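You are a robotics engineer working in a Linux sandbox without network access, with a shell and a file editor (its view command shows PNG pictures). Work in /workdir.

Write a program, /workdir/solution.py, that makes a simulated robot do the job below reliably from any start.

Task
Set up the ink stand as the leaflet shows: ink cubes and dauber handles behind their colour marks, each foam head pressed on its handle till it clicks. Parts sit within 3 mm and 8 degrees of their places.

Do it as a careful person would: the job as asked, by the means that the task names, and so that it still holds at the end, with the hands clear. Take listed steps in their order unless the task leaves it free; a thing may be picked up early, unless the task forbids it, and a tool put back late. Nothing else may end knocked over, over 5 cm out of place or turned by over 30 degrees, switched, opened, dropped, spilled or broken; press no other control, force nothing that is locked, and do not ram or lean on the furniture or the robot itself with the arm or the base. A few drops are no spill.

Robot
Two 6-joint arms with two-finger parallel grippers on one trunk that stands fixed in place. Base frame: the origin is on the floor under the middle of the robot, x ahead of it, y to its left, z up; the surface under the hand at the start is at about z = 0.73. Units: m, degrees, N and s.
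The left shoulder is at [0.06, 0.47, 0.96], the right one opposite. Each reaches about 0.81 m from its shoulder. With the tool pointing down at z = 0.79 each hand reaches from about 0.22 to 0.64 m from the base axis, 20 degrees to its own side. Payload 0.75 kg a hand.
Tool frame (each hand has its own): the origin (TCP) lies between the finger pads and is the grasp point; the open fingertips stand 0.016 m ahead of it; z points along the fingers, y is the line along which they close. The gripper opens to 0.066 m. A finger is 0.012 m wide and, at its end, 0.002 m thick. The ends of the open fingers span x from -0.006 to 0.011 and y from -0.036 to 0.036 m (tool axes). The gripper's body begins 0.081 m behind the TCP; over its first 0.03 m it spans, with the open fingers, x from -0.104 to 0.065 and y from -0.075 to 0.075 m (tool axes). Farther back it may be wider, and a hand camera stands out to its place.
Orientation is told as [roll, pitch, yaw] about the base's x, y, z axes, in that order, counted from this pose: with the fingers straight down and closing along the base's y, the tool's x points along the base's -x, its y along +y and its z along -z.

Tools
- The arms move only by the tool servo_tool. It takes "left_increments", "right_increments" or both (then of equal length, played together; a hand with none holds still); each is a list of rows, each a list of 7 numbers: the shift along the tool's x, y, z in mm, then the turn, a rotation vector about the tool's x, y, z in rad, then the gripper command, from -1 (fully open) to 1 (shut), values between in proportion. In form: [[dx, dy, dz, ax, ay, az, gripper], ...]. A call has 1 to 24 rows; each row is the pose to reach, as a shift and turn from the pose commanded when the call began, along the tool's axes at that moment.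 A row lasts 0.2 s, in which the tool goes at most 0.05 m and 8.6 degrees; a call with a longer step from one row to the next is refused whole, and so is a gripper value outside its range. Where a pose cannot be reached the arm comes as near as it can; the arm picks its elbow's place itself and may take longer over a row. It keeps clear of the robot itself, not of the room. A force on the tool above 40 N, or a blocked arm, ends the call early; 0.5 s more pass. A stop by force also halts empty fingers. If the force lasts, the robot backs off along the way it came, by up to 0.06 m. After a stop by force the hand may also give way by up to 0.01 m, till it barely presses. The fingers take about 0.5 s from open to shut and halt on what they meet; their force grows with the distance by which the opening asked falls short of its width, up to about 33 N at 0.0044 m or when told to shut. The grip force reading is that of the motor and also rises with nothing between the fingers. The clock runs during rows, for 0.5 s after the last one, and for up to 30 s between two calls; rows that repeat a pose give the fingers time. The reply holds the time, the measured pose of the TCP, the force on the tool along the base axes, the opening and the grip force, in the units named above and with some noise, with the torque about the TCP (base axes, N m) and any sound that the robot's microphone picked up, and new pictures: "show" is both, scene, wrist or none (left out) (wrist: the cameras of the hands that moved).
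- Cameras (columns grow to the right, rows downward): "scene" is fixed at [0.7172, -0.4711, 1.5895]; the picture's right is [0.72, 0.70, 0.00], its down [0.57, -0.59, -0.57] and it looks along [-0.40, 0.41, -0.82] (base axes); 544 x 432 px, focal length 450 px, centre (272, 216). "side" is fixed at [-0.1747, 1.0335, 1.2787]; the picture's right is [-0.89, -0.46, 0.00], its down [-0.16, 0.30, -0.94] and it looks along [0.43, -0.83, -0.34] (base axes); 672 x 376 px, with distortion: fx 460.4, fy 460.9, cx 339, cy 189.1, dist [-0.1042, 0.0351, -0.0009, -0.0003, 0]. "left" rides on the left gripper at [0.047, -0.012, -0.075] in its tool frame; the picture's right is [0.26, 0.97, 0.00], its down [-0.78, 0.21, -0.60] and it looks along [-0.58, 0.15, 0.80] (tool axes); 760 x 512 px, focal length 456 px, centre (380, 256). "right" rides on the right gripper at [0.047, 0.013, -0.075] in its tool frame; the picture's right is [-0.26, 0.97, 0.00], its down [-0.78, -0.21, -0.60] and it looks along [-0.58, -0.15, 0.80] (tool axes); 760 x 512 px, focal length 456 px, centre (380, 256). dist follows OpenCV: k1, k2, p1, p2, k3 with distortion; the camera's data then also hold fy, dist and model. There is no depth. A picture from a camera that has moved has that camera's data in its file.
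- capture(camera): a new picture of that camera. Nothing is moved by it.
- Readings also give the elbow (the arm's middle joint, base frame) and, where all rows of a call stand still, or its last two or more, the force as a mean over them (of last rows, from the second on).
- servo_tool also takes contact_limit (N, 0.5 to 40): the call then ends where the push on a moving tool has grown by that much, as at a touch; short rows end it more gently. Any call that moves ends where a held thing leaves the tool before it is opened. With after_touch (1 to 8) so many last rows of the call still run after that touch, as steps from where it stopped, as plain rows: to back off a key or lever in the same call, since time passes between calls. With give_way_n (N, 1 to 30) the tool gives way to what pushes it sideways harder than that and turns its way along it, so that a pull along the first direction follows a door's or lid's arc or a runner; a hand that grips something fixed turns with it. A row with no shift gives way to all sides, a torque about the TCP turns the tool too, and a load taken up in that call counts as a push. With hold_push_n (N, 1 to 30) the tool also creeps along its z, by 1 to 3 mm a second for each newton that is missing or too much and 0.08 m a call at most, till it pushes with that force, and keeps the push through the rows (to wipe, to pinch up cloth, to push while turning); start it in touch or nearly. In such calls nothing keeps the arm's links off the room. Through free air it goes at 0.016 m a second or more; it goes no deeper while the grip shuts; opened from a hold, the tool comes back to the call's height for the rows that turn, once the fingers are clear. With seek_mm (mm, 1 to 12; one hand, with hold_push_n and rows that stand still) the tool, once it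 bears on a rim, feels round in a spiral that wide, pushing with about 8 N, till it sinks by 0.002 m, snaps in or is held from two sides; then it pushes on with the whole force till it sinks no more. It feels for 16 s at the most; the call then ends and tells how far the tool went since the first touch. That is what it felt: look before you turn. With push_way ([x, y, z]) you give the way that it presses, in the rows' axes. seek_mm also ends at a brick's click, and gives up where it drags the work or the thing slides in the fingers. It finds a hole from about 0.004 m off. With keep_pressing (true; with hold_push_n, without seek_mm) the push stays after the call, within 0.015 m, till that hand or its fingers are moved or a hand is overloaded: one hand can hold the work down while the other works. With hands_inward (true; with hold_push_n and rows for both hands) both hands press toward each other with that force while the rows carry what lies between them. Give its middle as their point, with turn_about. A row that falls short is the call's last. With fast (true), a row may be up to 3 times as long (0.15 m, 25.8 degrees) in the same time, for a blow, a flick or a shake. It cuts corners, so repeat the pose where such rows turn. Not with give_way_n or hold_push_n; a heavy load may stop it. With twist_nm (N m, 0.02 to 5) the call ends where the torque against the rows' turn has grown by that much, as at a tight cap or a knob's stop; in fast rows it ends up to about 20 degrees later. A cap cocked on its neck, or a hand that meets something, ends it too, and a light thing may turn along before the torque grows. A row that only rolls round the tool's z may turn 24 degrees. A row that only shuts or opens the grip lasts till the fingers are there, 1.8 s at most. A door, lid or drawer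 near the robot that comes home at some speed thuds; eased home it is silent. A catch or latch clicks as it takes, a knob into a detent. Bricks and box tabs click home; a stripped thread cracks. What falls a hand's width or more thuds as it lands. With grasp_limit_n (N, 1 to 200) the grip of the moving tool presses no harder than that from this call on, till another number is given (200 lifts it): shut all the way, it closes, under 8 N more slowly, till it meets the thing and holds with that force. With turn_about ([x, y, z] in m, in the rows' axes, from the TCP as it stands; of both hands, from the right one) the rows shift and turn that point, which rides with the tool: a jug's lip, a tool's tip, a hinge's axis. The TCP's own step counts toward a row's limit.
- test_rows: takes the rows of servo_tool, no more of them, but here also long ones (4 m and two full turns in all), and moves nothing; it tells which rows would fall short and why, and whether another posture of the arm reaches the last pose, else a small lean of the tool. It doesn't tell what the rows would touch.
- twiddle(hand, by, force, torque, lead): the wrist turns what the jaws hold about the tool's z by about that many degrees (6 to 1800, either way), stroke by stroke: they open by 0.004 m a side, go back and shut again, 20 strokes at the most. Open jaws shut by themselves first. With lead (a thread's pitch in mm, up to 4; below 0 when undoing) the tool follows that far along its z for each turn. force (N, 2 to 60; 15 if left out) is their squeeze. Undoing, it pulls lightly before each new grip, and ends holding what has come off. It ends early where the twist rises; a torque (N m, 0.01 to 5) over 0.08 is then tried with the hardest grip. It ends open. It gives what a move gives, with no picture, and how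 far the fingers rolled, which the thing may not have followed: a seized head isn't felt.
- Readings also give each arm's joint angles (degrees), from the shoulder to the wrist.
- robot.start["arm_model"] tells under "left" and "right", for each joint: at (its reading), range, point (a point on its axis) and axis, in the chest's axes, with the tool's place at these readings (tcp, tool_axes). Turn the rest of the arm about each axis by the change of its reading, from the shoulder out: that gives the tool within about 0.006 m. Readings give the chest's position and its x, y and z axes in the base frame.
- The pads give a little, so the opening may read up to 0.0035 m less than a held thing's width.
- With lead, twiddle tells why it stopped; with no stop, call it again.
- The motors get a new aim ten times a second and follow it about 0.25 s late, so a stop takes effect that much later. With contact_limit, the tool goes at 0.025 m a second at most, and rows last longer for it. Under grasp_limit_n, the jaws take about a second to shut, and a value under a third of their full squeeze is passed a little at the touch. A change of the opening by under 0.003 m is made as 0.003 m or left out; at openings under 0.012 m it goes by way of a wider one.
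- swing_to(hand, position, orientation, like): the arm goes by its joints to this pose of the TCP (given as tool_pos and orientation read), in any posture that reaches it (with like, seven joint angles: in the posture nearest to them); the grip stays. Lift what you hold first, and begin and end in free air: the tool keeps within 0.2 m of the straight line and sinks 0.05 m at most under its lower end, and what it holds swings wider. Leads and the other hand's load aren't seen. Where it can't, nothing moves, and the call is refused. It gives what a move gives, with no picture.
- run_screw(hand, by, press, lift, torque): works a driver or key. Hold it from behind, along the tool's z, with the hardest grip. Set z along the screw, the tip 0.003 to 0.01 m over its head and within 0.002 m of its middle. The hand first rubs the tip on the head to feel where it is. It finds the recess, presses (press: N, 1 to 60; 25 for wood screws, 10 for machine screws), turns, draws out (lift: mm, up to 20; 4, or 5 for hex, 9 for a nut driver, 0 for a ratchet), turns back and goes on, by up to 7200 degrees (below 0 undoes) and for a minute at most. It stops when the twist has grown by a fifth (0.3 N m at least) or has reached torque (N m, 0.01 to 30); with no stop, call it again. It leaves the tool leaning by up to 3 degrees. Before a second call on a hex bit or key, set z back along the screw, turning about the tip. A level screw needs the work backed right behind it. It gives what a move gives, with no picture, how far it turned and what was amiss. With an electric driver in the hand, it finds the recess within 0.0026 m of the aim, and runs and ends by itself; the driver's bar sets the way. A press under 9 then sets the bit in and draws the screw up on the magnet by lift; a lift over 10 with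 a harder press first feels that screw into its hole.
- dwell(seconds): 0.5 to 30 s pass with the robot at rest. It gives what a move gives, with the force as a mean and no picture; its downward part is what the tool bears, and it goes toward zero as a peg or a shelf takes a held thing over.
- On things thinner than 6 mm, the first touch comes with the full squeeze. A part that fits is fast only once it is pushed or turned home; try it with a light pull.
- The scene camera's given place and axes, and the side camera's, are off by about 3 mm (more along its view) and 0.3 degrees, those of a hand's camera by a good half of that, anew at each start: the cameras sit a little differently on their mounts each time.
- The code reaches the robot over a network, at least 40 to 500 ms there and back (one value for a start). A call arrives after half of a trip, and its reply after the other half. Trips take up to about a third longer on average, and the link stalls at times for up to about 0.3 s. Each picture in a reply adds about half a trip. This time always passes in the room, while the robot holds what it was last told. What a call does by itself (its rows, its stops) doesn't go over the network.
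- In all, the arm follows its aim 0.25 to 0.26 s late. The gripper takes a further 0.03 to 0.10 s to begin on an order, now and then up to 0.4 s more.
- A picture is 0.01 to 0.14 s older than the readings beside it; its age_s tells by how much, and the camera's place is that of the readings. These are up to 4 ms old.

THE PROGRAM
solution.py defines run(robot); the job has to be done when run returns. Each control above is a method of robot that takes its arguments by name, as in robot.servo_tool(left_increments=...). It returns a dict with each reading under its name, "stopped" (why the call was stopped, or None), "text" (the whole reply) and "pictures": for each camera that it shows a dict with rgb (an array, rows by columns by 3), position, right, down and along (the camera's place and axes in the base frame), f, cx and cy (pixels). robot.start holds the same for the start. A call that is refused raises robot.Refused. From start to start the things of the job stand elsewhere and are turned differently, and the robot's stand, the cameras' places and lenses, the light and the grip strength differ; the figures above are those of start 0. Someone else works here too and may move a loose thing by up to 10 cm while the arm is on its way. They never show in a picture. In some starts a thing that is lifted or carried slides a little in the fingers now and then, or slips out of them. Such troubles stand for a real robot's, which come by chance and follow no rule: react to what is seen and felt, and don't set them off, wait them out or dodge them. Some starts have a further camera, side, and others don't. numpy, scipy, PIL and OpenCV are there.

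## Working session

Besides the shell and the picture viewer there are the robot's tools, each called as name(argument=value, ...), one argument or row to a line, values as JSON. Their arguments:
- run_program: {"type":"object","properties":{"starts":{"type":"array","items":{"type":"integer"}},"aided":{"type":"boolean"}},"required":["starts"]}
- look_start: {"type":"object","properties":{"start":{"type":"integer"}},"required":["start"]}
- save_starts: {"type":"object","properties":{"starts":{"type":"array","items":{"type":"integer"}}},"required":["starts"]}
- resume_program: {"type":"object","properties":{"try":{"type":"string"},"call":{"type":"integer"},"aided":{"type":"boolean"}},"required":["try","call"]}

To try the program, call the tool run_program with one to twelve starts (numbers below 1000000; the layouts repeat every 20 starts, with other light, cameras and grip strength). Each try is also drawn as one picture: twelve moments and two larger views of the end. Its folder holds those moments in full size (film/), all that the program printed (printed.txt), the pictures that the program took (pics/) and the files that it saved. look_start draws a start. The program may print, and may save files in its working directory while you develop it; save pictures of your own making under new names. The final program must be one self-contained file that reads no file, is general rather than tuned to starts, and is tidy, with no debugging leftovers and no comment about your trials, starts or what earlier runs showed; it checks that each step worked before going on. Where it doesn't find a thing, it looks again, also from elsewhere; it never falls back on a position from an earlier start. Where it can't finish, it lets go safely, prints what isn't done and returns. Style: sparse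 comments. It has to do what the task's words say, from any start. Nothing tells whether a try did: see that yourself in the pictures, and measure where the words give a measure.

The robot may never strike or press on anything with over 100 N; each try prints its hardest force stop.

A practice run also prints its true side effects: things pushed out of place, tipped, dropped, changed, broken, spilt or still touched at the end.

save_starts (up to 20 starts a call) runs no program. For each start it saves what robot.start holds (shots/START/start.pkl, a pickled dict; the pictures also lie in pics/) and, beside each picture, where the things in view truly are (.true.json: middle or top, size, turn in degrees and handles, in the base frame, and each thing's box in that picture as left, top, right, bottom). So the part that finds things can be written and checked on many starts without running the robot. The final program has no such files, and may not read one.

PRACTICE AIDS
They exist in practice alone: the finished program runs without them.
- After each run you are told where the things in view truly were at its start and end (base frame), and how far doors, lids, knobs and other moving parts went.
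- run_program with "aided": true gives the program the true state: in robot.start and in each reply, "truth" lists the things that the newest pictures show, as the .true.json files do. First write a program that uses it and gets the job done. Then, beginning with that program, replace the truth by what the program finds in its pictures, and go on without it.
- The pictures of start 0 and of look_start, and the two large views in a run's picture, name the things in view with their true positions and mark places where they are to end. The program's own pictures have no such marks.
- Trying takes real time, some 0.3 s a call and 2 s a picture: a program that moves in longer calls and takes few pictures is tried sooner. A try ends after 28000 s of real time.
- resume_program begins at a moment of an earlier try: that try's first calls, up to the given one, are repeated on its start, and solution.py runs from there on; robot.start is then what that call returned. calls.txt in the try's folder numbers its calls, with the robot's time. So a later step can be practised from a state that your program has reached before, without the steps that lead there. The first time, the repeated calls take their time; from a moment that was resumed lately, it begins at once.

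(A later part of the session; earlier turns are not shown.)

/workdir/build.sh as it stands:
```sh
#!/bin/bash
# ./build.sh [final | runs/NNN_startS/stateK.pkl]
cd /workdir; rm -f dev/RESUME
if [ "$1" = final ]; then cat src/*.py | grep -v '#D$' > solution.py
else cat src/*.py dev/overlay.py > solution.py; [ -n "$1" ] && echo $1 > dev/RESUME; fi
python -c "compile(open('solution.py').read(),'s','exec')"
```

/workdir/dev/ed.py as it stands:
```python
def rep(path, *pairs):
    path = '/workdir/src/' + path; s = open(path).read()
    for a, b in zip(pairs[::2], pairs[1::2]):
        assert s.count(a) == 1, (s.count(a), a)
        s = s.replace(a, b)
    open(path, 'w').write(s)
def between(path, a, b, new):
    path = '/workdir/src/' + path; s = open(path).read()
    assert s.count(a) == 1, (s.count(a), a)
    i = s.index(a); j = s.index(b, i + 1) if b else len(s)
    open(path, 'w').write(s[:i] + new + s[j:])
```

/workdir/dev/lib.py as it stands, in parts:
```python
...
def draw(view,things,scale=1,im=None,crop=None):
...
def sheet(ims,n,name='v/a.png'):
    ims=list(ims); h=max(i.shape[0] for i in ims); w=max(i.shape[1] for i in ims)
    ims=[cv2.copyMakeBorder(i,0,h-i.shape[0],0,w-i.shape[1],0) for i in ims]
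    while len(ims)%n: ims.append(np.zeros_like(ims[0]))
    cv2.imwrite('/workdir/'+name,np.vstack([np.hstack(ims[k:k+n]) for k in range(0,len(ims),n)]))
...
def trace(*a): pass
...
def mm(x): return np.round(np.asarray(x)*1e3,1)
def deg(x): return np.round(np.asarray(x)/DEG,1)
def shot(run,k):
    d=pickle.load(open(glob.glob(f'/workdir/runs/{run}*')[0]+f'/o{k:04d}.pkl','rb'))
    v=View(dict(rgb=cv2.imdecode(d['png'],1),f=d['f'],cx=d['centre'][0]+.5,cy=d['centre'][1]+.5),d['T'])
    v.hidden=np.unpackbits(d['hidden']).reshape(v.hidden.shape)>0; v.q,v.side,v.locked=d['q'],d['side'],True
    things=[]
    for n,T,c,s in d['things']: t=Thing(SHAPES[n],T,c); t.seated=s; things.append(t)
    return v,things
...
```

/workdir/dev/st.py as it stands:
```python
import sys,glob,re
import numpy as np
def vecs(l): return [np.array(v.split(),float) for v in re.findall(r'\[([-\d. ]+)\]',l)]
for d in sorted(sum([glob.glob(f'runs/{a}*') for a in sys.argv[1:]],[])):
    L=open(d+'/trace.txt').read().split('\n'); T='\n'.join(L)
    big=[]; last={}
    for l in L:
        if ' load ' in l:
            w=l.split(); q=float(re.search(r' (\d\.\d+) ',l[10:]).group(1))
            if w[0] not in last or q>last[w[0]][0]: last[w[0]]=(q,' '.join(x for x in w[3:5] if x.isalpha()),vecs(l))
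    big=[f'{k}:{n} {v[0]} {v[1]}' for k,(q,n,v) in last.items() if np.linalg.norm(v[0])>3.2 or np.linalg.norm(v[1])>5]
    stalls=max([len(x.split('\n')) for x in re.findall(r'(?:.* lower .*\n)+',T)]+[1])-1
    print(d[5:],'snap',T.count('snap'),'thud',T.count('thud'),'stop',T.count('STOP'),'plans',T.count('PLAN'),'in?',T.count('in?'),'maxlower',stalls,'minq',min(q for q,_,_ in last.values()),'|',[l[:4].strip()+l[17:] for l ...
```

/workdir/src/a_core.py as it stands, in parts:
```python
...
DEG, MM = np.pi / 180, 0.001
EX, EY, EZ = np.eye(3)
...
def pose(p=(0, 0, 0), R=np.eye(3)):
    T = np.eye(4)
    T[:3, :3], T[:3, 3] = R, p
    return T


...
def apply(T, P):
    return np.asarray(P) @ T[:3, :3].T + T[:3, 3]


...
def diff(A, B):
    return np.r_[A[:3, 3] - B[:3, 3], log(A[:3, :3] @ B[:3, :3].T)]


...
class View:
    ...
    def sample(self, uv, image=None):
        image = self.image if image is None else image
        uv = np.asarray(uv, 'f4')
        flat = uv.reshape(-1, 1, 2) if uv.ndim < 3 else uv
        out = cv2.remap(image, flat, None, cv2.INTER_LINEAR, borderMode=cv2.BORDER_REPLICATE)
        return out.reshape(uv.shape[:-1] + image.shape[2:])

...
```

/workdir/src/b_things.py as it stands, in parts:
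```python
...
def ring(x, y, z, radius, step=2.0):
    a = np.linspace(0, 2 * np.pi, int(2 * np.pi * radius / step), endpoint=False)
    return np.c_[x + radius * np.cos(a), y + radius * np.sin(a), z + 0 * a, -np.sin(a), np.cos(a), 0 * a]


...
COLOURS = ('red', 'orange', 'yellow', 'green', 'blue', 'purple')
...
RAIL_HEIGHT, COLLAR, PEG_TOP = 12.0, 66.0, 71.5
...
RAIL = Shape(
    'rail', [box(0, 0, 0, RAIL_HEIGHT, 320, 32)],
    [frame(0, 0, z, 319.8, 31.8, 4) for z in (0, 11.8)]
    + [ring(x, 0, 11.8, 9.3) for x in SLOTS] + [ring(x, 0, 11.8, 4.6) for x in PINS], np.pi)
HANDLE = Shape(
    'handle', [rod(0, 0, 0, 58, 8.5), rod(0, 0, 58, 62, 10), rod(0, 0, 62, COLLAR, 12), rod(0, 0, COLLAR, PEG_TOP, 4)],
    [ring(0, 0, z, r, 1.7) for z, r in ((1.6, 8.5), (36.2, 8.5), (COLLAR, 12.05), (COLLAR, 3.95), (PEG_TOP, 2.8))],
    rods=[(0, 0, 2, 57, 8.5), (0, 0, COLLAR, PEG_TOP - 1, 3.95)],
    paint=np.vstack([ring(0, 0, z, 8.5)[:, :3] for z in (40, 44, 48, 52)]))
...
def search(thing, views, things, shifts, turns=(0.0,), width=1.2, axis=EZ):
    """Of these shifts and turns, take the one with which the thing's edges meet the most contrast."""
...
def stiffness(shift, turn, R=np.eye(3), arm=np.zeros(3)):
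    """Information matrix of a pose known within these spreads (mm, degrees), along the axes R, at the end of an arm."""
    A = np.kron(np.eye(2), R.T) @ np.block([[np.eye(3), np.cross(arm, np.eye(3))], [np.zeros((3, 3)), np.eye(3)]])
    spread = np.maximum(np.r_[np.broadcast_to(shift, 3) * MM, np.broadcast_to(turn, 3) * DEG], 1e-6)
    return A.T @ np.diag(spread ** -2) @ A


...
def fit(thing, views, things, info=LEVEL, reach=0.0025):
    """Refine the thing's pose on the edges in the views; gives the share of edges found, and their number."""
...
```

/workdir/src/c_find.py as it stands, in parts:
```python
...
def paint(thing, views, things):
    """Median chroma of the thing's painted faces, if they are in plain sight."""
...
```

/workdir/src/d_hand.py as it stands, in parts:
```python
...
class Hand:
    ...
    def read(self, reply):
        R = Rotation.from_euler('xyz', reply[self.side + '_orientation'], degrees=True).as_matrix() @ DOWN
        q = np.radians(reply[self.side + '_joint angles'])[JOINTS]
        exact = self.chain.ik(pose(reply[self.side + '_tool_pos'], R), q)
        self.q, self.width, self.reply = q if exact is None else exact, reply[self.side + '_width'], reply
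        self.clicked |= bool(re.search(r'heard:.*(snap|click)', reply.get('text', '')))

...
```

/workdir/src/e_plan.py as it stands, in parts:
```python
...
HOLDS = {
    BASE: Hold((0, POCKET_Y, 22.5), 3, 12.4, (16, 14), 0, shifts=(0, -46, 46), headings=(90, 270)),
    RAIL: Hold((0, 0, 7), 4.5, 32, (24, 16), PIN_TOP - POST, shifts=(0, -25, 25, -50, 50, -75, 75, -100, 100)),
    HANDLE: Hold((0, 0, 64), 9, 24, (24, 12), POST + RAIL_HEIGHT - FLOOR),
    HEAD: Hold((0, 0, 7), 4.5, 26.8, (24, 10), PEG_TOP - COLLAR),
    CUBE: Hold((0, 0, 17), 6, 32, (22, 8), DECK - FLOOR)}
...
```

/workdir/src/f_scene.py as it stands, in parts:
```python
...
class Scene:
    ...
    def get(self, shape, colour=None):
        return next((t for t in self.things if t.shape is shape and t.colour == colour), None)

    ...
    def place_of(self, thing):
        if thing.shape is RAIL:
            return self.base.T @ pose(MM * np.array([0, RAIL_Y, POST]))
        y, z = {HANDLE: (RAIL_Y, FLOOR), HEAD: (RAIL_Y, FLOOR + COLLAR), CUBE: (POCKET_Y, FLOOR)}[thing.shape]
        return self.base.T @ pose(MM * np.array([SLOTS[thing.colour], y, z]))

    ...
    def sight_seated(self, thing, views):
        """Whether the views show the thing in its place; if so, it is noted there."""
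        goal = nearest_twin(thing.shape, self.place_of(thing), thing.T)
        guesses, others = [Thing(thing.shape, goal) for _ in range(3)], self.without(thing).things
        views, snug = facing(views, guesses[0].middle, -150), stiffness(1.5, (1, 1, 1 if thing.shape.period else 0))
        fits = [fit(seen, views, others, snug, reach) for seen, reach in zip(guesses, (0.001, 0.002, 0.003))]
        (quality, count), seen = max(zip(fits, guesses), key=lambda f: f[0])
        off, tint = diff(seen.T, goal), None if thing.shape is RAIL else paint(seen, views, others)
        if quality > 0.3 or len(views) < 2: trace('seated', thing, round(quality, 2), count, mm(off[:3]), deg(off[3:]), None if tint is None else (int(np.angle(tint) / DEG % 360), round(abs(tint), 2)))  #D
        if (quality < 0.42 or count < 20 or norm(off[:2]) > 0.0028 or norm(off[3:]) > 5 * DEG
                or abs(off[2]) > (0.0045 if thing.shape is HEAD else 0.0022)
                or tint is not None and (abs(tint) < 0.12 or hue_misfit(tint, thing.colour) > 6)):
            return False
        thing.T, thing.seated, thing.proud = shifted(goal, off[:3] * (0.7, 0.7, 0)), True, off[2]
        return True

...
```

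```bash
cd /workdir && awk '$1>=455 && $1<=484' runs/020_start25/trace.txt | grep -vE 'settle|way |lower' | awk '$1>=464' | cut -c1-110; echo; awk '$1>=90 && $1<=102' runs/020_start29/trace.txt | grep -vE 'settle|way ' | cut -c1-110; for r in 28 47; do grep -E 'in\?' runs/020_start$r/trace.txt | awk '{print}' | python -c "
import sys,re
for l in sys.stdin:
    v=[float(x) for x in re.search(r'\[(.*?)\]',l).group(1).split()]
    if v[2]>2.9 or abs(v[0])+abs(v[1])>2.5: print('$r',l.strip())"; done
```

```text
 464  817   base 0.74 [-0.1 -0.2 -0.2] [ 0.  -0.1  0. ] True
 464  817 seated rail 0.62 689 [0.  0.2 0.1] [-0.1 -0.3  0.1] None
 464  817 seated red cube 0.86 167 [0.3 0.4 0.1] [-0.5 -1.2 -0. ] (37, 1.07)
 464  817 seated yellow cube 0.81 372 [ 0.7  0.3 -0.1] [-0.2 -0.4  0.1] (74, 0.88)
 464  818 seated red handle 0.75 123 [ 0.5  1.5 -0.1] [ 1.3 -1.1 -0. ] (29, 1.25)
 464  818 seated green cube 0.84 486 [ 0.5  0.9 -0. ] [0.1 0.3 0.6] (148, 0.53)
 464  818 seated blue cube 0.93 340 [-0.4  0.4  0.1] [-0.2  0.1  0.3] (243, 0.67)
 464  818 seated orange handle 0.82 149 [1.6 1.3 0.3] [ 1.3 -2.4 -0. ] (59, 1.43)
 464  818 seated purple cube 0.9 319 [0.  0.6 0.1] [-0.  -0.1  0.3] (327, 0.54)
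 464  818 seated blue handle 0.8 106 [ 2.9 -0.5 -0.2] [-1.3 -2.9  0. ] (250, 0.73)
 464  818 seated orange head 0.81 232 [ 0.1  0.6 -0.1] [-0.4  0.8  0. ] (52, 0.84)
 464  818 seated purple handle 0.77 114 [ 2.4 -0.8 -0.1] [-1.6 -1.6  0. ] (321, 0.71)
 464  818 seated yellow head 0.78 154 [0.1 0.1 0.1] [-0.1  0.3 -0. ] (77, 0.93)
 464  818 seated green handle 0.67 43 [-0.5 -0.4 -0.1] [-0.3 -0.  -0. ] (138, 0.63)
 464  818 seated orange cube 0.73 300 [ 0.6 -0.3  0.2] [-0.2 -0.7 -0.1] (55, 1.14)
 464  818 seated purple head 0.82 158 [1.3 0.4 0.1] [-0.1  0.3  0. ] (319, 0.33)
 464  818 seated red head 0.76 181 [-0.1  1.1 -1. ] [-1.4  1.5 -0. ] (27, 0.95)
 464  818 seated blue head 0.77 162 [ 0.9  0.5 -0.4] [ 0.1  0.1 -0. ] (254, 0.43)
 464  818 seated green head 0.77 62 [-0.7 -0.2 -0. ] [ 0.2 -0.   0. ] (148, 0.44)
 464  818 seated yellow handle 0.79 123 [1.7 0.3 0.1] [ 0.2 -2.7 -0. ] (80, 1.58)
 466  823   base 0.75 [-0.2  0.1  0.3] [ 0.  -0.  -0.1] True
 466  823 seated blue handle 0.78 158 [ 3.4  0.3 -0.2] [-0.  -3.3  0. ] (252, 0.69)
 468  826 seated blue handle 0.75 203 [ 3.4  0.7 -0.2] [ 0.5 -3.3  0. ] (257, 0.6)
 470  828   base 0.78 [0.3 0.2 0. ] [-0.  -0.1 -0. ] True
 470  829 seated blue handle 0.73 258 [3.1 0.4 0.1] [ 0.3 -3.4  0. ] (256, 0.63)
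 472  831   base 0.69 [-0.2  0.3 -0. ] [ 0.1 -0.   0. ] True
 472  832 seated blue handle 0.72 317 [3.1 0.4 0.2] [ 0.8 -3.1 -0. ] (256, 0.61)
 474  834   base 0.73 [ 0.2 -0.1 -0. ] [-0.  -0.1 -0. ] True
 474  835 seated blue handle 0.73 375 [3.2 0.5 0.2] [ 0.7 -3.4 -0. ] (255, 0.62)
 474  835 TROUBLE not everything is seen in its place
 478  839   base 0.75 [ 0.  -0.1 -0. ] [ 0.  -0.1  0.1] True
 480  842   base 0.77 [-0.3 -0.3  0.3] [ 0.  -0.1 -0. ] True
 480  843 seated blue handle 0.71 112 [2.9 0.6 0. ] [ 0.3 -2.7 -0. ] (253, 0.67)
 480  843 missing [('handle', 4)]
 482  846   base 0.76 [0.3 0.3 0. ] [-0.  -0.1 -0. ] True
 482  846 seated blue handle 0.71 115 [ 2.7  0.6 -0. ] [ 0.6 -2.8 -0. ] (253, 0.67)

  90  182   lower [0. 0.] [ 0.6 -0.4 14.2] [-3.  4.  3.]
  91  184   lower [0. 0.] [ 0.8 -0.6  2.9] [ 0. -0.  3.]
  92  187   lower [0. 0.] [ 1.  -1.1  0.2] [-14.  16.   3.]
  93  190   base 0.79 [0.1 0.5 0.7] [-0.   0.1 -0.1] True
  93  190 load orange handle 0.73 86 [ 0.5 -0.1 -0.1] [ 0.1  0.5 -0. ] [2.5 0.1 7.5]
  93  190 load orange handle 0.74 86 [ 0.5 -0.1 -0.1] [ 0.1  0.5 -0. ] [2.6 0.1 7.5]
  93  190 load orange handle 0.74 86 [ 0.5 -0.1 -0.2] [ 0.1  0.5 -0. ] [2.6 0.1 7.5]
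  93  190 in? [ 0.6 -0.3 -0.3] [ 0.3  0.3 -0. ] False
  96  196   base 0.83 [ 0.1 -0.4  0.4] [-0.   0.1  0. ] True
  96  196 seated orange handle 0.66 102 [ 1.8 -2.   2.4] [-2.9 -1.7  0. ] None
  96  196 TROUBLE the orange handle is not seen in its place
 100  200   base 0.89 [-0.  -0.2 -0.1] [ 0. -0.  0.] True
 102  203   base 0.84 [-0.2 -0.1  0. ] [-0.1 -0.  -0. ] True
 102  203 seated orange handle 0.78 223 [ 1.1 -0.6  0.7] [-0.2 -0.1 -0. ] (60, 1.5)
 102  203 checkpoint 102
 102  203 PLAN yellow handle right hand 1.16 tilt 21.0 [-0.2  0.  71.4] 48.0 to [466.  -56.8  18. ]
28 77  163 in? [-2.   1.1  1.1] [ 0.9  1.6 -0.3] False
28 303  568 in? [1.9 0.9 7.3] [ 0.4 -0.6 -0.4] False
47 148  342 in? [-2.4  1.2  0.7] [ 0.9  2.1 -0.1] False
47 278  596 in? [ 0.1 -0.2  3.9] [-0.9 -2.   0.4] True
```

```bash
cd /workdir && cat > dev/s1.py <<'E'
exec(open('dev/lib.py').read())
ims=[]
for run,k,c in (('020_start29',96,1),('019_start26',82,0),('019_start23',168,4),('020_start25',466,4)):
    v,th=shot(run,k); S=Scene(); S.things=th; t=S.get(HANDLE,c); t.T=S.place_of(t)
    ims.append(draw(v,th,3,crop=(apply(t.T,EZ*0.052),62)))
    q=fit(t,[v],th,stiffness(1.5,(1,1,0)),0.002); print(q,mm(diff(t.T,S.place_of(t))[:3]),deg(diff(t.T,S.place_of(t))[3:]))
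    ims.append(draw(v,th,3,crop=(apply(t.T,EZ*0.052),62)))
sheet(ims,4)
E
python dev/s1.py
```

```text
(np.float64(0.6478881828411501), 103) [ 1.9 -1.9  2.4] [-2.8 -1.8 -0. ]
(np.float64(0.770596524690528), 102) [ 0.4 -0.1  0.6] [-0.1 -0.2  0. ]
(np.float64(0.644836889652729), 100) [1.4 1.4 2.7] [ 2. -2. -0.]
(np.float64(0.716352614760174), 57) [ 2.   0.8 -0.2] [ 1.4 -2.1  0. ]
```

View /workdir/v/a.png

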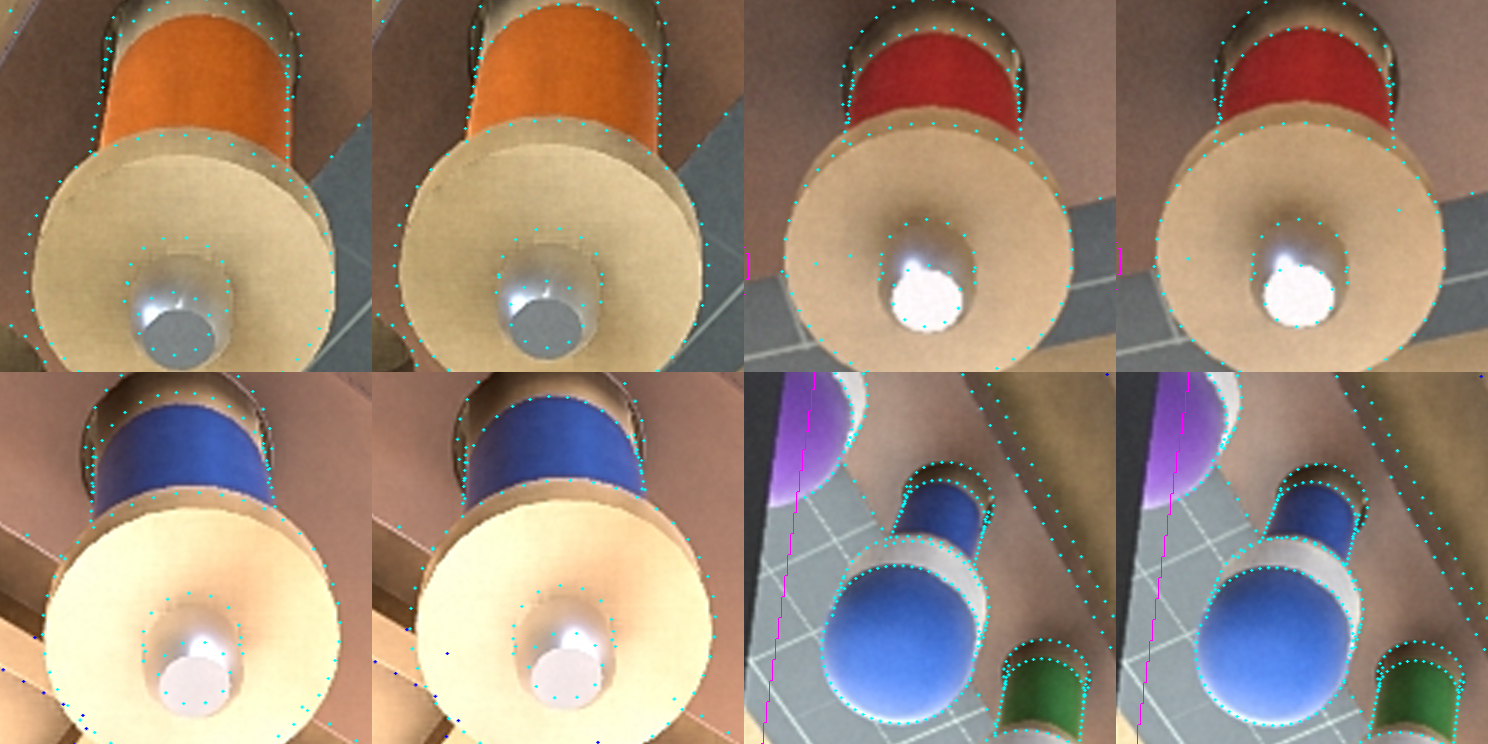

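```bash
cd /workdir && cat > dev/s2.py <<'E'
exec(open('dev/lib.py').read())
import random
cases=[]
for d in sorted(glob.glob('runs/020*')):
    for l in open(d+'/trace.txt'):
        w=l.split()
        if len(w)>4 and w[2] in('target','seated','load') and w[4]=='handle' and glob.glob(f'{d}/o{int(w[0]):04d}.pkl') and int(w[0])<230: cases.append((d[5:],int(w[0]),COLOURS.index(w[3]),w[2]))
random.seed(0); cases=random.sample(sorted(set(cases)),60)
E0=HANDLE.edges.copy(); res=collections.defaultdict(list)
for run,k,c,kind in cases:
    v,th=shot(run,k); S=Scene(); S.things=th; t=S.get(HANDLE,c)
    if t is None: continue
    T0=t.T
    for z,r in ((0,0),(61,12),(62,12),(63,12),(63.7,12),(62,11.4),(63,11.4)):
        HANDLE.edges=np.vstack([E0,ring(0,0,z,r,1.7)]) if z else E0
        t.T=T0; q,n=fit(t,[v],th,stiffness(1.5,(1,1,0)),0.0015); res[z,r].append(q)
for k,v in res.items(): print(k,round(np.mean(v),3),round(np.min(v),2))
E
python dev/s2.py
```

```text
(0, 0) 0.764 0.63
(61, 12) 0.727 0.61
(62, 12) 0.752 0.63
(63, 12) 0.712 0.59
(63.7, 12) 0.698 0.54
(62, 11.4) 0.699 0.54
(63, 11.4) 0.701 0.54
```

```bash
cd /workdir && python - <<'E'
exec(open('/workdir/dev/ed.py').read())
rep('b_things.py',"""    [ring(0, 0, z, r, 1.7) for z, r in ((1.6, 8.5), (36.2, 8.5), (COLLAR, 12.05), (COLLAR, 3.95), (PEG_TOP, 2.8))],
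""","""    [ring(0, 0, z, r, 1.7) for z, r in ((1.6, 8.5), (36.2, 8.5), (62, 12), (COLLAR, 12), (COLLAR, 3.95), (PEG_TOP, 2.8))],
""")
rep('f_scene.py',"""        off, tint = diff(seen.T, goal), None if thing.shape is RAIL else paint(seen, views, others)
""","""        top = pose(MM * np.array(HOLDS[thing.shape].point))
        off, tint = diff(seen.T @ top, goal @ top), None if thing.shape is RAIL else paint(seen, views, others)
""","stiffness(1.5, (1, 1, 1 if thing.shape.period else 0))","stiffness(1.5, (0.6, 0.6, 1 if thing.shape.period else 0))")
E
./build.sh; python dev/s1.py
```

```text
(np.float64(0.7930980985198302), 128) [ 1.1 -0.8  0.1] [ 0.1 -0.   0. ]
(np.float64(0.7677251769907408), 127) [ 0.4 -0.1  1. ] [-0.1 -0.4 -0. ]
(np.float64(0.7999649616815497), 125) [0.7 0.6 0.4] [ 0.  0. -0.]
(np.float64(0.7691854139828997), 60) [1.2 0.2 0. ] [-0.2 -0.3 -0. ]
```

run_program(
  starts=[31,32,33,34,35,36,37,38,39],
)

```text
start 31: the program ran to its end; ended at 947 s after 464 calls; force stops 0; side effects: none; picture: runs/021_start31/film.png
truly, at the start (base frame, m): ink stand base middle [0.53, -0.02, 0.765], turned -90.0 degrees; dauber rail middle [0.395, -0.02, 0.745], turned -90.0 degrees; ink cube middle [0.379, 0.256, 0.75], turned -83.0 degrees; dauber handle middle [0.482, 0.188, 0.775], turned -90.0 degrees; ink cube middle [0.574, 0.319, 0.75], turned -83.0 degrees; dauber handle middle [0.58, 0.256, 0.775], turned -90.0 degrees; ink cube middle [0.389, 0.321, 0.75], turned -95.0 degrees; dauber handle middle [0.393, 0.189, 0.775], turned -90.0 degrees; ink cube middle [0.479, -0.298, 0.75], turned -82.0 degrees; dauber handle middle [0.571, -0.362, 0.775], turned -90.0 degrees; ink cube middle [0.581, -0.295, 0.75], turned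 -103.0 degrees; dauber handle middle [0.386, -0.292, 0.775], turned -90.0 degrees; ink cube middle [0.388, -0.359, 0.75], turned -95.0 degrees; dauber handle middle [0.479, -0.359, 0.775], turned -90.0 degrees; foam head middle [0.573, 0.189, 0.751], turned -33.0 degrees; foam head middle [0.474, 0.255, 0.751], turned -90.0 degrees
truly, at the end (base frame, m): ink stand base middle [0.498, -0.029, 0.765], turned -93.0 degrees; dauber rail middle [0.534, -0.032, 0.781], turned -93.0 degrees; ink cube middle [0.481, 0.086, 0.768], turned -94.0 degrees; dauber handle middle [0.541, 0.083, 0.793], turned -87.0 degrees; ink cube middle [0.479, 0.04, 0.768], turned -93.0 degrees; dauber handle middle [0.539, 0.038, 0.793], turned -123.0 degrees; ink cube middle [0.476, -0.006, 0.768], turned -93.0 degrees; dauber handle middle [0.535, -0.008, 0.793], turned -101.0 degrees; ink cube middle [0.473, -0.052, 0.768], turned -93.0 degrees; dauber handle middle [0.533, -0.055, 0.793], turned -72.0 degrees; ink cube middle [0.471, -0.097, 0.768], turned -93.0 degrees; dauber handle middle [0.531, -0.1, 0.793], turned -85.0 degrees; ink cube middle [0.468, -0.142, 0.768], turned -93.0 degrees; dauber handle middle [0.528, -0.147, 0.793], turned -85.0 degrees; foam head middle [0.541, 0.083, 0.835], turned -33.0 degrees; foam head middle [0.539, 0.038, 0.835], turned -73.0 degrees
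the orange cube is not where it was
The ink stand is set up.

start 32: the program ran to its end; ended at 1255 s after 709 calls; force stops 5, the hardest at 40 N; side effects: none; picture: runs/021_start32/film.png
truly, at the start (base frame, m): ink stand base middle [0.48, -0.12, 0.765], turned -90.0 degrees; dauber rail middle [0.345, -0.12, 0.745], turned -90.0 degrees; ink cube middle [0.329, 0.156, 0.75], turned -83.0 degrees; dauber handle middle [0.432, 0.088, 0.775], turned -90.0 degrees; ink cube middle [0.524, 0.219, 0.75], turned -83.0 degrees; dauber handle middle [0.53, 0.156, 0.775], turned -90.0 degrees; ink cube middle [0.339, 0.221, 0.75], turned -95.0 degrees; dauber handle middle [0.343, 0.089, 0.775], turned -90.0 degrees; ink cube middle [0.429, -0.398, 0.75], turned -82.0 degrees; dauber handle middle [0.521, -0.462, 0.775], turned -90.0 degrees; ink cube middle [0.531, -0.395, 0.75], turned -103.0 degrees; dauber handle middle [0.336, -0.392, 0.775], turned -90.0 degrees; ink cube middle [0.338, -0.459, 0.75], turned -95.0 degrees; dauber handle middle [0.429, -0.459, 0.775], turned -90.0 degrees; foam head middle [0.531, 0.087, 0.751], turned -90.0 degrees; foam head middle [0.424, 0.155, 0.751], turned -90.0 degrees
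truly, at the end (base frame, m): ink stand base middle [0.48, -0.12, 0.765], turned -90.0 degrees; dauber rail middle [0.516, -0.12, 0.781], turned -90.0 degrees; ink cube middle [0.456, -0.005, 0.768], turned -90.0 degrees; dauber handle middle [0.516, -0.004, 0.793], turned -98.0 degrees; ink cube middle [0.359, 0.099, 0.75], turned -90.0 degrees; dauber handle middle [0.516, -0.05, 0.793], turned -111.0 degrees; ink cube middle [0.456, -0.097, 0.768], turned -90.0 degrees; dauber handle middle [0.516, -0.097, 0.793], turned -101.0 degrees; ink cube middle [0.456, -0.142, 0.768], turned -89.0 degrees; dauber handle middle [0.516, -0.143, 0.793], turned -60.0 degrees; ink cube middle [0.457, -0.188, 0.768], turned -90.0 degrees; dauber handle middle [0.516, -0.19, 0.793], turned -81.0 degrees; ink cube middle [0.456, -0.235, 0.768], turned -90.0 degrees; dauber handle middle [0.516, -0.235, 0.793], turned -59.0 degrees; foam head middle [0.516, -0.004, 0.835], turned -93.0 degrees; foam head middle [0.516, -0.05, 0.835], turned -76.0 degrees
the left hand was stopped: stopped in row 5 (left hand): the force on the tool passed its limit at 40 N (the readings are from after the stop); the commanded pose is now the measured one
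the left hand cannot reach
the left hand was stopped: stopped in row 5 (left hand): the force on the tool passed its limit at 40 N (the readings are from after the stop); the commanded pose is now the measured one
the left hand cannot reach
the left hand cannot reach
the left hand was stopped: stopped in row 5 (left hand): the force on the tool passed its limit at 40 N (the readings are from after the stop); the commanded pose is now the measured one
the left hand cannot reach
the left hand was stopped: stopped in row 5 (left hand): the force on the tool passed its limit at 40 N (the readings are from after the stop); the commanded pose is now the measured one
Not done: orange cube

start 33: the program ran to its end; ended at 815 s after 432 calls; force stops 0; side effects: none; picture: runs/021_start33/film.png
truly, at the start (base frame, m): ink stand base middle [0.43, -0.029, 0.765], turned -90.0 degrees; dauber rail middle [0.295, -0.03, 0.745], turned -90.0 degrees; ink cube middle [0.277, 0.245, 0.75], turned -83.0 degrees; dauber handle middle [0.381, 0.178, 0.775], turned -90.0 degrees; ink cube middle [0.472, 0.31, 0.75], turned -83.0 degrees; dauber handle middle [0.477, 0.247, 0.775], turned -90.0 degrees; ink cube middle [0.286, 0.311, 0.75], turned -95.0 degrees; dauber handle middle [0.291, 0.178, 0.775], turned -90.0 degrees; ink cube middle [0.38, -0.307, 0.75], turned -82.0 degrees; dauber handle middle [0.473, -0.371, 0.775], turned -90.0 degrees; ink cube middle [0.483, -0.304, 0.75], turned -102.0 degrees; dauber handle middle [0.287, -0.302, 0.775], turned -90.0 degrees; ink cube middle [0.29, -0.369, 0.75], turned -95.0 degrees; dauber handle middle [0.381, -0.369, 0.775], turned -90.0 degrees; foam head middle [0.479, 0.178, 0.751], turned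 -90.0 degrees; foam head middle [0.356, 0.232, 0.751], turned -177.0 degrees
truly, at the end (base frame, m): ink stand base middle [0.43, -0.029, 0.765], turned -90.0 degrees; dauber rail middle [0.466, -0.029, 0.781], turned -90.0 degrees; ink cube middle [0.405, 0.085, 0.768], turned -90.0 degrees; dauber handle middle [0.465, 0.086, 0.793], turned -100.0 degrees; ink cube middle [0.405, 0.04, 0.768], turned -90.0 degrees; dauber handle middle [0.465, 0.04, 0.793], turned -102.0 degrees; ink cube middle [0.406, -0.007, 0.768], turned -90.0 degrees; dauber handle middle [0.466, -0.006, 0.793], turned -105.0 degrees; ink cube middle [0.405, -0.052, 0.768], turned -90.0 degrees; dauber handle middle [0.467, -0.051, 0.793], turned -75.0 degrees; ink cube middle [0.407, -0.099, 0.768], turned -90.0 degrees; dauber handle middle [0.467, -0.098, 0.793], turned -80.0 degrees; ink cube middle [0.406, -0.144, 0.768], turned -89.0 degrees; dauber handle middle [0.466, -0.143, 0.793], turned -81.0 degrees; foam head middle [0.465, 0.086, 0.835], turned -82.0 degrees; foam head middle [0.465, 0.04, 0.835], turned 162.0 degrees
The ink stand is set up.

start 34: the program ran to its end; ended at 795 s after 466 calls; force stops 0; side effects: none; picture: runs/021_start34/film.png
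truly, at the start (base frame, m): ink stand base middle [0.48, -0.02, 0.765], turned -90.0 degrees; dauber rail middle [0.307, 0.002, 0.745], turned 111.0 degrees; ink cube middle [0.329, 0.256, 0.75], turned -83.0 degrees; dauber handle middle [0.432, 0.188, 0.775], turned -90.0 degrees; ink cube middle [0.524, 0.319, 0.75], turned -83.0 degrees; dauber handle middle [0.53, 0.256, 0.775], turned -90.0 degrees; ink cube middle [0.339, 0.321, 0.75], turned -95.0 degrees; dauber handle middle [0.343, 0.189, 0.775], turned -90.0 degrees; ink cube middle [0.429, -0.298, 0.75], turned -82.0 degrees; dauber handle middle [0.539, -0.372, 0.775], turned 152.0 degrees; ink cube middle [0.531, -0.295, 0.75], turned -103.0 degrees; dauber handle middle [0.336, -0.292, 0.775], turned -90.0 degrees; ink cube middle [0.338, -0.359, 0.75], turned -95.0 degrees; dauber handle middle [0.429, -0.359, 0.775], turned -90.0 degrees; foam head middle [0.531, 0.187, 0.751], turned -90.0 degrees; foam head middle [0.424, 0.255, 0.751], turned -90.0 degrees
truly, at the end (base frame, m): ink stand base middle [0.48, -0.02, 0.765], turned -90.0 degrees; dauber rail middle [0.516, -0.02, 0.781], turned 90.0 degrees; ink cube middle [0.457, 0.094, 0.768], turned -90.0 degrees; dauber handle middle [0.517, 0.095, 0.793], turned -78.0 degrees; ink cube middle [0.457, 0.049, 0.768], turned -90.0 degrees; dauber handle middle [0.517, 0.049, 0.793], turned -125.0 degrees; ink cube middle [0.456, 0.003, 0.768], turned -90.0 degrees; dauber handle middle [0.516, 0.003, 0.793], turned -103.0 degrees; ink cube middle [0.456, -0.042, 0.768], turned -90.0 degrees; dauber handle middle [0.516, -0.043, 0.793], turned -177.0 degrees; ink cube middle [0.456, -0.088, 0.768], turned -90.0 degrees; dauber handle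 middle [0.516, -0.089, 0.793], turned -74.0 degrees; ink cube middle [0.456, -0.134, 0.768], turned -90.0 degrees; dauber handle middle [0.515, -0.135, 0.793], turned -80.0 degrees; foam head middle [0.517, 0.095, 0.835], turned -64.0 degrees; foam head middle [0.517, 0.049, 0.835], turned -116.0 degrees
The ink stand is set up.

start 35: the program ran to its end; ended at 933 s after 498 calls; force stops 0; side effects: none; picture: runs/021_start35/film.png
truly, at the start (base frame, m): ink stand base middle [0.519, -0.035, 0.765], turned -89.0 degrees; dauber rail middle [0.384, -0.038, 0.745], turned -89.0 degrees; ink cube middle [0.362, 0.238, 0.75], turned -82.0 degrees; dauber handle middle [0.467, 0.172, 0.775], turned -89.0 degrees; ink cube middle [0.556, 0.305, 0.75], turned -82.0 degrees; dauber handle middle [0.562, 0.242, 0.775], turned -89.0 degrees; ink cube middle [0.37, 0.303, 0.75], turned -94.0 degrees; dauber handle middle [0.377, 0.171, 0.775], turned -89.0 degrees; ink cube middle [0.474, -0.314, 0.75], turned -81.0 degrees; dauber handle middle [0.568, -0.376, 0.775], turned -89.0 degrees; ink cube middle [0.577, -0.309, 0.75], turned -101.0 degrees; dauber handle middle [0.381, -0.31, 0.775], turned -89.0 degrees; ink cube middle [0.385, -0.377, 0.75], turned -94.0 degrees; dauber handle middle [0.475, -0.375, 0.775], turned -89.0 degrees; foam head middle [0.565, 0.173, 0.751], turned -89.0 degrees; foam head middle [0.457, 0.239, 0.751], turned -89.0 degrees
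truly, at the end (base frame, m): ink stand base middle [0.519, -0.035, 0.765], turned -89.0 degrees; dauber rail middle [0.555, -0.034, 0.781], turned -89.0 degrees; ink cube middle [0.492, 0.08, 0.768], turned -89.0 degrees; dauber handle middle [0.553, 0.082, 0.793], turned -84.0 degrees; ink cube middle [0.493, 0.034, 0.768], turned -89.0 degrees; dauber handle middle [0.554, 0.035, 0.793], turned -118.0 degrees; ink cube middle [0.494, -0.013, 0.768], turned -88.0 degrees; dauber handle middle [0.555, -0.011, 0.793], turned -99.0 degrees; ink cube middle [0.496, -0.058, 0.768], turned -89.0 degrees; dauber handle middle [0.556, -0.057, 0.793], turned -72.0 degrees; ink cube middle [0.497, -0.104, 0.768], turned -89.0 degrees; dauber handle middle [0.557, -0.103, 0.793], turned -82.0 degrees; ink cube middle [0.498, -0.15, 0.768], turned -88.0 degrees; dauber handle middle [0.558, -0.149, 0.793], turned -75.0 degrees; foam head middle [0.553, 0.082, 0.835], turned -76.0 degrees; foam head middle [0.554, 0.035, 0.835], turned -91.0 degrees
the base is not where it was
The ink stand is set up.

start 36: the program ran to its end; ended at 914 s after 465 calls; force stops 0; side effects: none; picture: runs/021_start36/film.png
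truly, at the start (base frame, m): ink stand base middle [0.429, -0.029, 0.765], turned -90.0 degrees; dauber rail middle [0.294, -0.029, 0.745], turned -90.0 degrees; ink cube middle [0.277, 0.247, 0.75], turned -83.0 degrees; dauber handle middle [0.394, 0.182, 0.775], turned -177.0 degrees; ink cube middle [0.473, 0.311, 0.75], turned -83.0 degrees; dauber handle middle [0.478, 0.247, 0.775], turned -90.0 degrees; ink cube middle [0.287, 0.312, 0.75], turned -95.0 degrees; dauber handle middle [0.291, 0.18, 0.775], turned -90.0 degrees; ink cube middle [0.378, -0.306, 0.75], turned -82.0 degrees; dauber handle middle [0.47, -0.37, 0.775], turned -90.0 degrees; ink cube middle [0.494, -0.3, 0.75], turned -15.0 degrees; dauber handle middle [0.285, -0.301, 0.775], turned -90.0 degrees; ink cube middle [0.287, -0.368, 0.75], turned -95.0 degrees; dauber handle middle [0.378, -0.368, 0.775], turned -90.0 degrees; foam head middle [0.479, 0.178, 0.751], turned -90.0 degrees; foam head middle [0.372, 0.247, 0.751], turned -90.0 degrees
truly, at the end (base frame, m): ink stand base middle [0.428, -0.029, 0.765], turned -90.0 degrees; dauber rail middle [0.464, -0.029, 0.781], turned -90.0 degrees; ink cube middle [0.404, 0.087, 0.768], turned -90.0 degrees; dauber handle middle [0.464, 0.087, 0.793], turned 173.0 degrees; ink cube middle [0.404, 0.041, 0.768], turned -90.0 degrees; dauber handle middle [0.464, 0.04, 0.793], turned -103.0 degrees; ink cube middle [0.404, -0.006, 0.768], turned -90.0 degrees; dauber handle middle [0.464, -0.005, 0.793], turned -99.0 degrees; ink cube middle [0.404, -0.052, 0.768], turned -90.0 degrees; dauber handle middle [0.464, -0.052, 0.793], turned -78.0 degrees; ink cube middle [0.405, -0.097, 0.768], turned 0.0 degrees; dauber handle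 middle [0.464, -0.098, 0.793], turned -93.0 degrees; ink cube middle [0.404, -0.143, 0.768], turned -89.0 degrees; dauber handle middle [0.464, -0.144, 0.793], turned -81.0 degrees; foam head middle [0.464, 0.087, 0.835], turned -67.0 degrees; foam head middle [0.464, 0.04, 0.835], turned -105.0 degrees
the green cube is not where it was
The ink stand is set up.

start 37: the program ran to its end; ended at 846 s after 473 calls; force stops 0; side effects: none; picture: runs/021_start37/film.png
truly, at the start (base frame, m): ink stand base middle [0.47, -0.038, 0.765], turned -88.0 degrees; dauber rail middle [0.311, -0.039, 0.745], turned -78.0 degrees; ink cube middle [0.311, 0.233, 0.75], turned -82.0 degrees; dauber handle middle [0.416, 0.169, 0.775], turned -88.0 degrees; ink cube middle [0.505, 0.302, 0.75], turned -82.0 degrees; dauber handle middle [0.512, 0.239, 0.775], turned -88.0 degrees; ink cube middle [0.319, 0.299, 0.75], turned -94.0 degrees; dauber handle middle [0.327, 0.166, 0.775], turned -88.0 degrees; ink cube middle [0.427, -0.317, 0.75], turned -80.0 degrees; dauber handle middle [0.521, -0.379, 0.775], turned -88.0 degrees; ink cube middle [0.529, -0.312, 0.75], turned -101.0 degrees; dauber handle middle [0.333, -0.314, 0.775], turned -88.0 degrees; ink cube middle [0.338, -0.381, 0.75], turned -94.0 degrees; dauber handle middle [0.428, -0.378, 0.775], turned -88.0 degrees; foam head middle [0.515, 0.17, 0.751], turned -88.0 degrees; foam head middle [0.406, 0.236, 0.751], turned -88.0 degrees
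truly, at the end (base frame, m): ink stand base middle [0.47, -0.038, 0.765], turned -88.0 degrees; dauber rail middle [0.506, -0.037, 0.781], turned -88.0 degrees; ink cube middle [0.442, 0.077, 0.768], turned -89.0 degrees; dauber handle middle [0.504, 0.078, 0.793], turned -83.0 degrees; ink cube middle [0.444, 0.03, 0.768], turned -88.0 degrees; dauber handle middle [0.504, 0.032, 0.793], turned -110.0 degrees; ink cube middle [0.446, -0.016, 0.768], turned -89.0 degrees; dauber handle middle [0.505, -0.014, 0.793], turned -79.0 degrees; ink cube middle [0.447, -0.061, 0.768], turned -88.0 degrees; dauber handle middle [0.507, -0.06, 0.793], turned -65.0 degrees; ink cube middle [0.448, -0.108, 0.768], turned -88.0 degrees; dauber handle middle [0.509, -0.106, 0.793], turned -81.0 degrees; ink cube middle [0.449, -0.153, 0.768], turned -88.0 degrees; dauber handle middle [0.509, -0.151, 0.793], turned -71.0 degrees; foam head middle [0.504, 0.078, 0.835], turned -62.0 degrees; foam head middle [0.504, 0.032, 0.835], turned -112.0 degrees
The ink stand is set up.

start 38: the program ran to its end; ended at 787 s after 441 calls; force stops 0; side effects: none; picture: runs/021_start38/film.png
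truly, at the start (base frame, m): ink stand base middle [0.43, -0.02, 0.765], turned -90.0 degrees; dauber rail middle [0.262, -0.031, 0.745], turned -98.0 degrees; ink cube middle [0.279, 0.256, 0.75], turned -83.0 degrees; dauber handle middle [0.382, 0.188, 0.775], turned -90.0 degrees; ink cube middle [0.474, 0.319, 0.75], turned -83.0 degrees; dauber handle middle [0.48, 0.256, 0.775], turned -90.0 degrees; ink cube middle [0.289, 0.321, 0.75], turned -95.0 degrees; dauber handle middle [0.293, 0.189, 0.775], turned -90.0 degrees; ink cube middle [0.379, -0.298, 0.75], turned -82.0 degrees; dauber handle middle [0.471, -0.362, 0.775], turned -90.0 degrees; ink cube middle [0.481, -0.295, 0.75], turned -103.0 degrees; dauber handle middle [0.3, -0.309, 0.775], turned 143.0 degrees; ink cube middle [0.288, -0.359, 0.75], turned -95.0 degrees; dauber handle middle [0.379, -0.359, 0.775], turned -90.0 degrees; foam head middle [0.479, 0.201, 0.751], turned 122.0 degrees; foam head middle [0.355, 0.239, 0.751], turned 94.0 degrees
truly, at the end (base frame, m): ink stand base middle [0.43, -0.02, 0.765], turned -90.0 degrees; dauber rail middle [0.466, -0.02, 0.781], turned -90.0 degrees; ink cube middle [0.406, 0.094, 0.768], turned -90.0 degrees; dauber handle middle [0.466, 0.095, 0.793], turned -92.0 degrees; ink cube middle [0.406, 0.049, 0.768], turned -90.0 degrees; dauber handle middle [0.466, 0.049, 0.793], turned -107.0 degrees; ink cube middle [0.406, 0.004, 0.768], turned -90.0 degrees; dauber handle middle [0.465, 0.003, 0.793], turned -108.0 degrees; ink cube middle [0.406, -0.043, 0.768], turned -90.0 degrees; dauber handle middle [0.465, -0.042, 0.793], turned -67.0 degrees; ink cube middle [0.406, -0.089, 0.768], turned -90.0 degrees; dauber handle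 middle [0.466, -0.089, 0.793], turned 154.0 degrees; ink cube middle [0.406, -0.135, 0.768], turned -90.0 degrees; dauber handle middle [0.465, -0.135, 0.793], turned -76.0 degrees; foam head middle [0.466, 0.095, 0.835], turned 123.0 degrees; foam head middle [0.466, 0.049, 0.835], turned 82.0 degrees
The ink stand is set up.

start 39: the program ran to its end; ended at 962 s after 532 calls; force stops 0; side effects: none; picture: runs/021_start39/film.png
truly, at the start (base frame, m): ink stand base middle [0.475, -0.033, 0.765], turned -89.0 degrees; dauber rail middle [0.34, -0.035, 0.745], turned -89.0 degrees; ink cube middle [0.319, 0.24, 0.75], turned -82.0 degrees; dauber handle middle [0.424, 0.174, 0.775], turned -89.0 degrees; ink cube middle [0.514, 0.307, 0.75], turned -82.0 degrees; dauber handle middle [0.52, 0.244, 0.775], turned -89.0 degrees; ink cube middle [0.328, 0.306, 0.75], turned -94.0 degrees; dauber handle middle [0.334, 0.173, 0.775], turned -89.0 degrees; ink cube middle [0.429, -0.312, 0.75], turned -81.0 degrees; dauber handle middle [0.522, -0.374, 0.775], turned -89.0 degrees; ink cube middle [0.531, -0.307, 0.75], turned -102.0 degrees; dauber handle middle [0.335, -0.308, 0.775], turned -89.0 degrees; ink cube middle [0.339, -0.374, 0.75], turned -94.0 degrees; dauber handle middle [0.43, -0.373, 0.775], turned -89.0 degrees; foam head middle [0.541, 0.159, 0.751], turned -10.0 degrees; foam head middle [0.414, 0.241, 0.751], turned -89.0 degrees
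truly, at the end (base frame, m): ink stand base middle [0.475, -0.033, 0.765], turned -89.0 degrees; dauber rail middle [0.511, -0.032, 0.781], turned -89.0 degrees; ink cube middle [0.449, 0.082, 0.768], turned -90.0 degrees; dauber handle middle [0.51, 0.082, 0.793], turned -90.0 degrees; ink cube middle [0.45, 0.035, 0.768], turned -89.0 degrees; dauber handle middle [0.51, 0.037, 0.793], turned -115.0 degrees; ink cube middle [0.45, -0.01, 0.768], turned -89.0 degrees; dauber handle middle [0.511, -0.009, 0.793], turned -110.0 degrees; ink cube middle [0.452, -0.056, 0.768], turned -89.0 degrees; dauber handle middle [0.511, -0.056, 0.793], turned -74.0 degrees; ink cube middle [0.452, -0.103, 0.768], turned -89.0 degrees; dauber handle middle [0.513, -0.101, 0.793], turned -80.0 degrees; ink cube middle [0.453, -0.148, 0.768], turned -89.0 degrees; dauber handle middle [0.512, -0.148, 0.793], turned -76.0 degrees; foam head middle [0.51, 0.082, 0.835], turned -83.0 degrees; foam head middle [0.51, 0.037, 0.835], turned -97.0 degrees
the red head is not where it was
the orange head is not seen in its place
The ink stand is set up.
```

```bash
cd /workdir && python dev/st.py 021 | cut -c1-330; grep -n -m1 -B22 -A3 STOP runs/021_start32/trace.txt | cut -c1-130; grep -E 'PLAN' runs/021_start32/trace.txt | tail -14 | cut -c1-110
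```

```text
021_start31 snap 6 thud 0 stop 0 plans 21 in? 19 maxlower 5 minq 0.65 | ['349 the orange cube is not where it was'] []
021_start32 snap 6 thud 0 stop 5 plans 28 in? 19 maxlower 5 minq 0.64 | ['363 the left hand was stopped: stopped in row 5 (left hand): the force on the tool passed its limit at 40 N (the readings are from after the stop); the commanded pose is now the measured one', '478 the left hand cannot reach', '527 the left hand was stoppe
021_start33 snap 6 thud 0 stop 0 plans 19 in? 19 maxlower 7 minq 0.73 | [] []
021_start34 snap 6 thud 0 stop 0 plans 19 in? 20 maxlower 10 minq 0.71 | [] ['74:red handle [-7.8  0.7 -0. ] [-0.6 -7.  -0. ]', '109:orange handle [ 3.2  0.  -1.1] [0.  2.9 0. ]', '194:purple handle [ 3.2  0.1 -0.3] [-0.2  2.9  0. ]']
021_start35 snap 6 thud 0 stop 0 plans 21 in? 20 maxlower 6 minq 0.65 | ['400 the base is not where it was'] []
021_start36 snap 6 thud 0 stop 0 plans 20 in? 19 maxlower 5 minq 0.6 | ['397 the green cube is not where it was'] []
021_start37 snap 6 thud 0 stop 0 plans 19 in? 20 maxlower 5 minq 0.64 | [] []
021_start38 snap 6 thud 0 stop 0 plans 19 in? 19 maxlower 6 minq 0.69 | [] []
021_start39 snap 6 thud 0 stop 0 plans 20 in? 20 maxlower 11 minq 0.69 | ['188 the red head is not where it was', '253 the orange head is not seen in its place'] []
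396- 345  601   lower [0. 0.] [ 0.2 -1.   0.6] [-2.  1.  4.]
397- 346  603   base 0.71 [-0.2  0.3 -0.9] [ 0.  -0.1  0. ] True
398- 346  603 load red cube 0.83 104 [ 0.1  0.1 -0.1] [-0.1  0.2 -0. ] [ 2.7 -0.5 11.3]
399- 346  603 in? [-0.1 -0.7  0.7] [0.  0.2 0. ] False
400- 349  606   base 0.75 [-0.  -0.1 -0.5] [-0.1 -0.1 -0. ] True
401- 349  606 seated red cube 0.78 151 [ 0.8 -0.8 -0.4] [-0.1  0.3  0.1] (26, 1.02)
402- 349  606 checkpoint 349
403- 349  606 PLAN orange cube left hand 4.63 tilt 26.0 [-2.1  0.  30.2] 54.0 to [446.1 -50.   18. ]
404- 350  607   way left hand height 123.8 room 15.2
405- 352  610 target orange cube 0.8 170 [-0.2 -0.   0. ] True
406- 353  611   settle [ 1.2 -0.2  2.1] [-0.1 -0.4 -0.1]
407- 354  612   settle [ 0.6 -1.3  0.9] [-0.3 -0.2 -0.2]
408- 355  613   settle [ 0.4 -1.6  0.1] [-0.1  0.1 -0.2]
409- 356  614   settle [-1.2  0.7 -1. ] [0.1 0.2 0.3]
410- 357  615   settle [-1.3  0.1 -0.6] [-0.   0.3  0.1]
411- 358  616 shut 0.0308 33.1
412- 358  616   way left hand height 145.3 room 12.8
413- 360  621   base 0.71 [ 1.8 -1.   1.2] [-0.3 -0.   0.6] True
414- 360  621 load orange cube 0.41 118 [ 0.2 -0.3 -0.9] [-0.   0.4  0.1] [ 3.5 -0.4 12.3]
415- 360  621 load orange cube 0.8 117 [-0.6 -0.2 -1.7] [-0.1 -0.2  0.1] [ 2.9 -0.3 11.4]
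416- 361  622   settle [ 2.8 -2.7 10. ] [-0.9 -0.6  0.1]
417- 362  624   settle [ 0.1 -0.8  3.8] [-0.3 -0.2  0.2]
418: 363  625 STOP stopped in row 5 (left hand): the force on the tool passed its limit at 40 N (the readings are from after the s
419- 363  625 TROUBLE the left hand was stopped: stopped in row 5 (left hand): the force on the tool passed its limit at 40 N (the
420- 364  626   way left hand height 136.0 room 20.0
421- 366  632   base 0.61 [-1.7  0.7 -0. ] [ 0.  -0.  -0.4] True
 324  570 PLAN red cube left hand 2.18 tilt 15.0 [-0.2  0.  29.3] 54.0 to [446.6  -4.6  18. ]
 349  606 PLAN orange cube left hand 4.63 tilt 26.0 [-2.1  0.  30.2] 54.0 to [446.1 -50.   18. ]
 378  651 PLAN yellow cube left hand 0.14 tilt 0.0 [ 2.5  0.  27. ] 54.0 to [348.5 -15.5   0. ]
 396  672 PLAN green cube right hand 1.31 tilt 0.0 [ 2.5  0.  27. ] 54.0 to [ 445.9 -142.5   18. ]
 419  704 PLAN blue cube right hand 1.53 tilt 8.0 [ 1.1  0.  28.4] 54.0 to [ 446.3 -188.7   18. ]
 441  734 PLAN purple cube right hand 1.28 tilt 0.0 [ 2.5  0.  27. ] 54.0 to [ 446.2 -235.    18. ]
 463  766 PLAN orange cube left hand 4.79 tilt 26.0 [-2.1  0.  30.2] 54.0 to [446.1 -50.8  18. ]
 492  811 PLAN yellow cube right hand 1.66 tilt 0.0 [ 2.5  0.  27. ] 54.0 to [445.9 -97.   18. ]
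 510  838 PLAN orange cube left hand 4.77 tilt 26.0 [-2.1  0.  30.2] 54.0 to [445.8 -50.5  18. ]
 540  888 PLAN orange cube left hand 4.8 tilt 26.0 [-2.1  0.  30.2] 54.0 to [445.6 -51.1  18. ]
 570  941 PLAN orange cube left hand 4.8 tilt 26.0 [-2.1  0.  30.2] 54.0 to [445.7 -51.   18. ]
 618 1019 PLAN orange cube left hand 4.8 tilt 26.0 [-2.1  0.  30.2] 54.0 to [445.8 -51.   18. ]
 643 1062 PLAN orange cube left hand 4.8 tilt 26.0 [-2.1  0.  30.2] 54.0 to [445.6 -51.   18. ]
 672 1108 PLAN orange cube left hand 4.8 tilt 26.0 [-2.1  0.  30.2] 54.0 to [445.7 -50.9  18. ]
```

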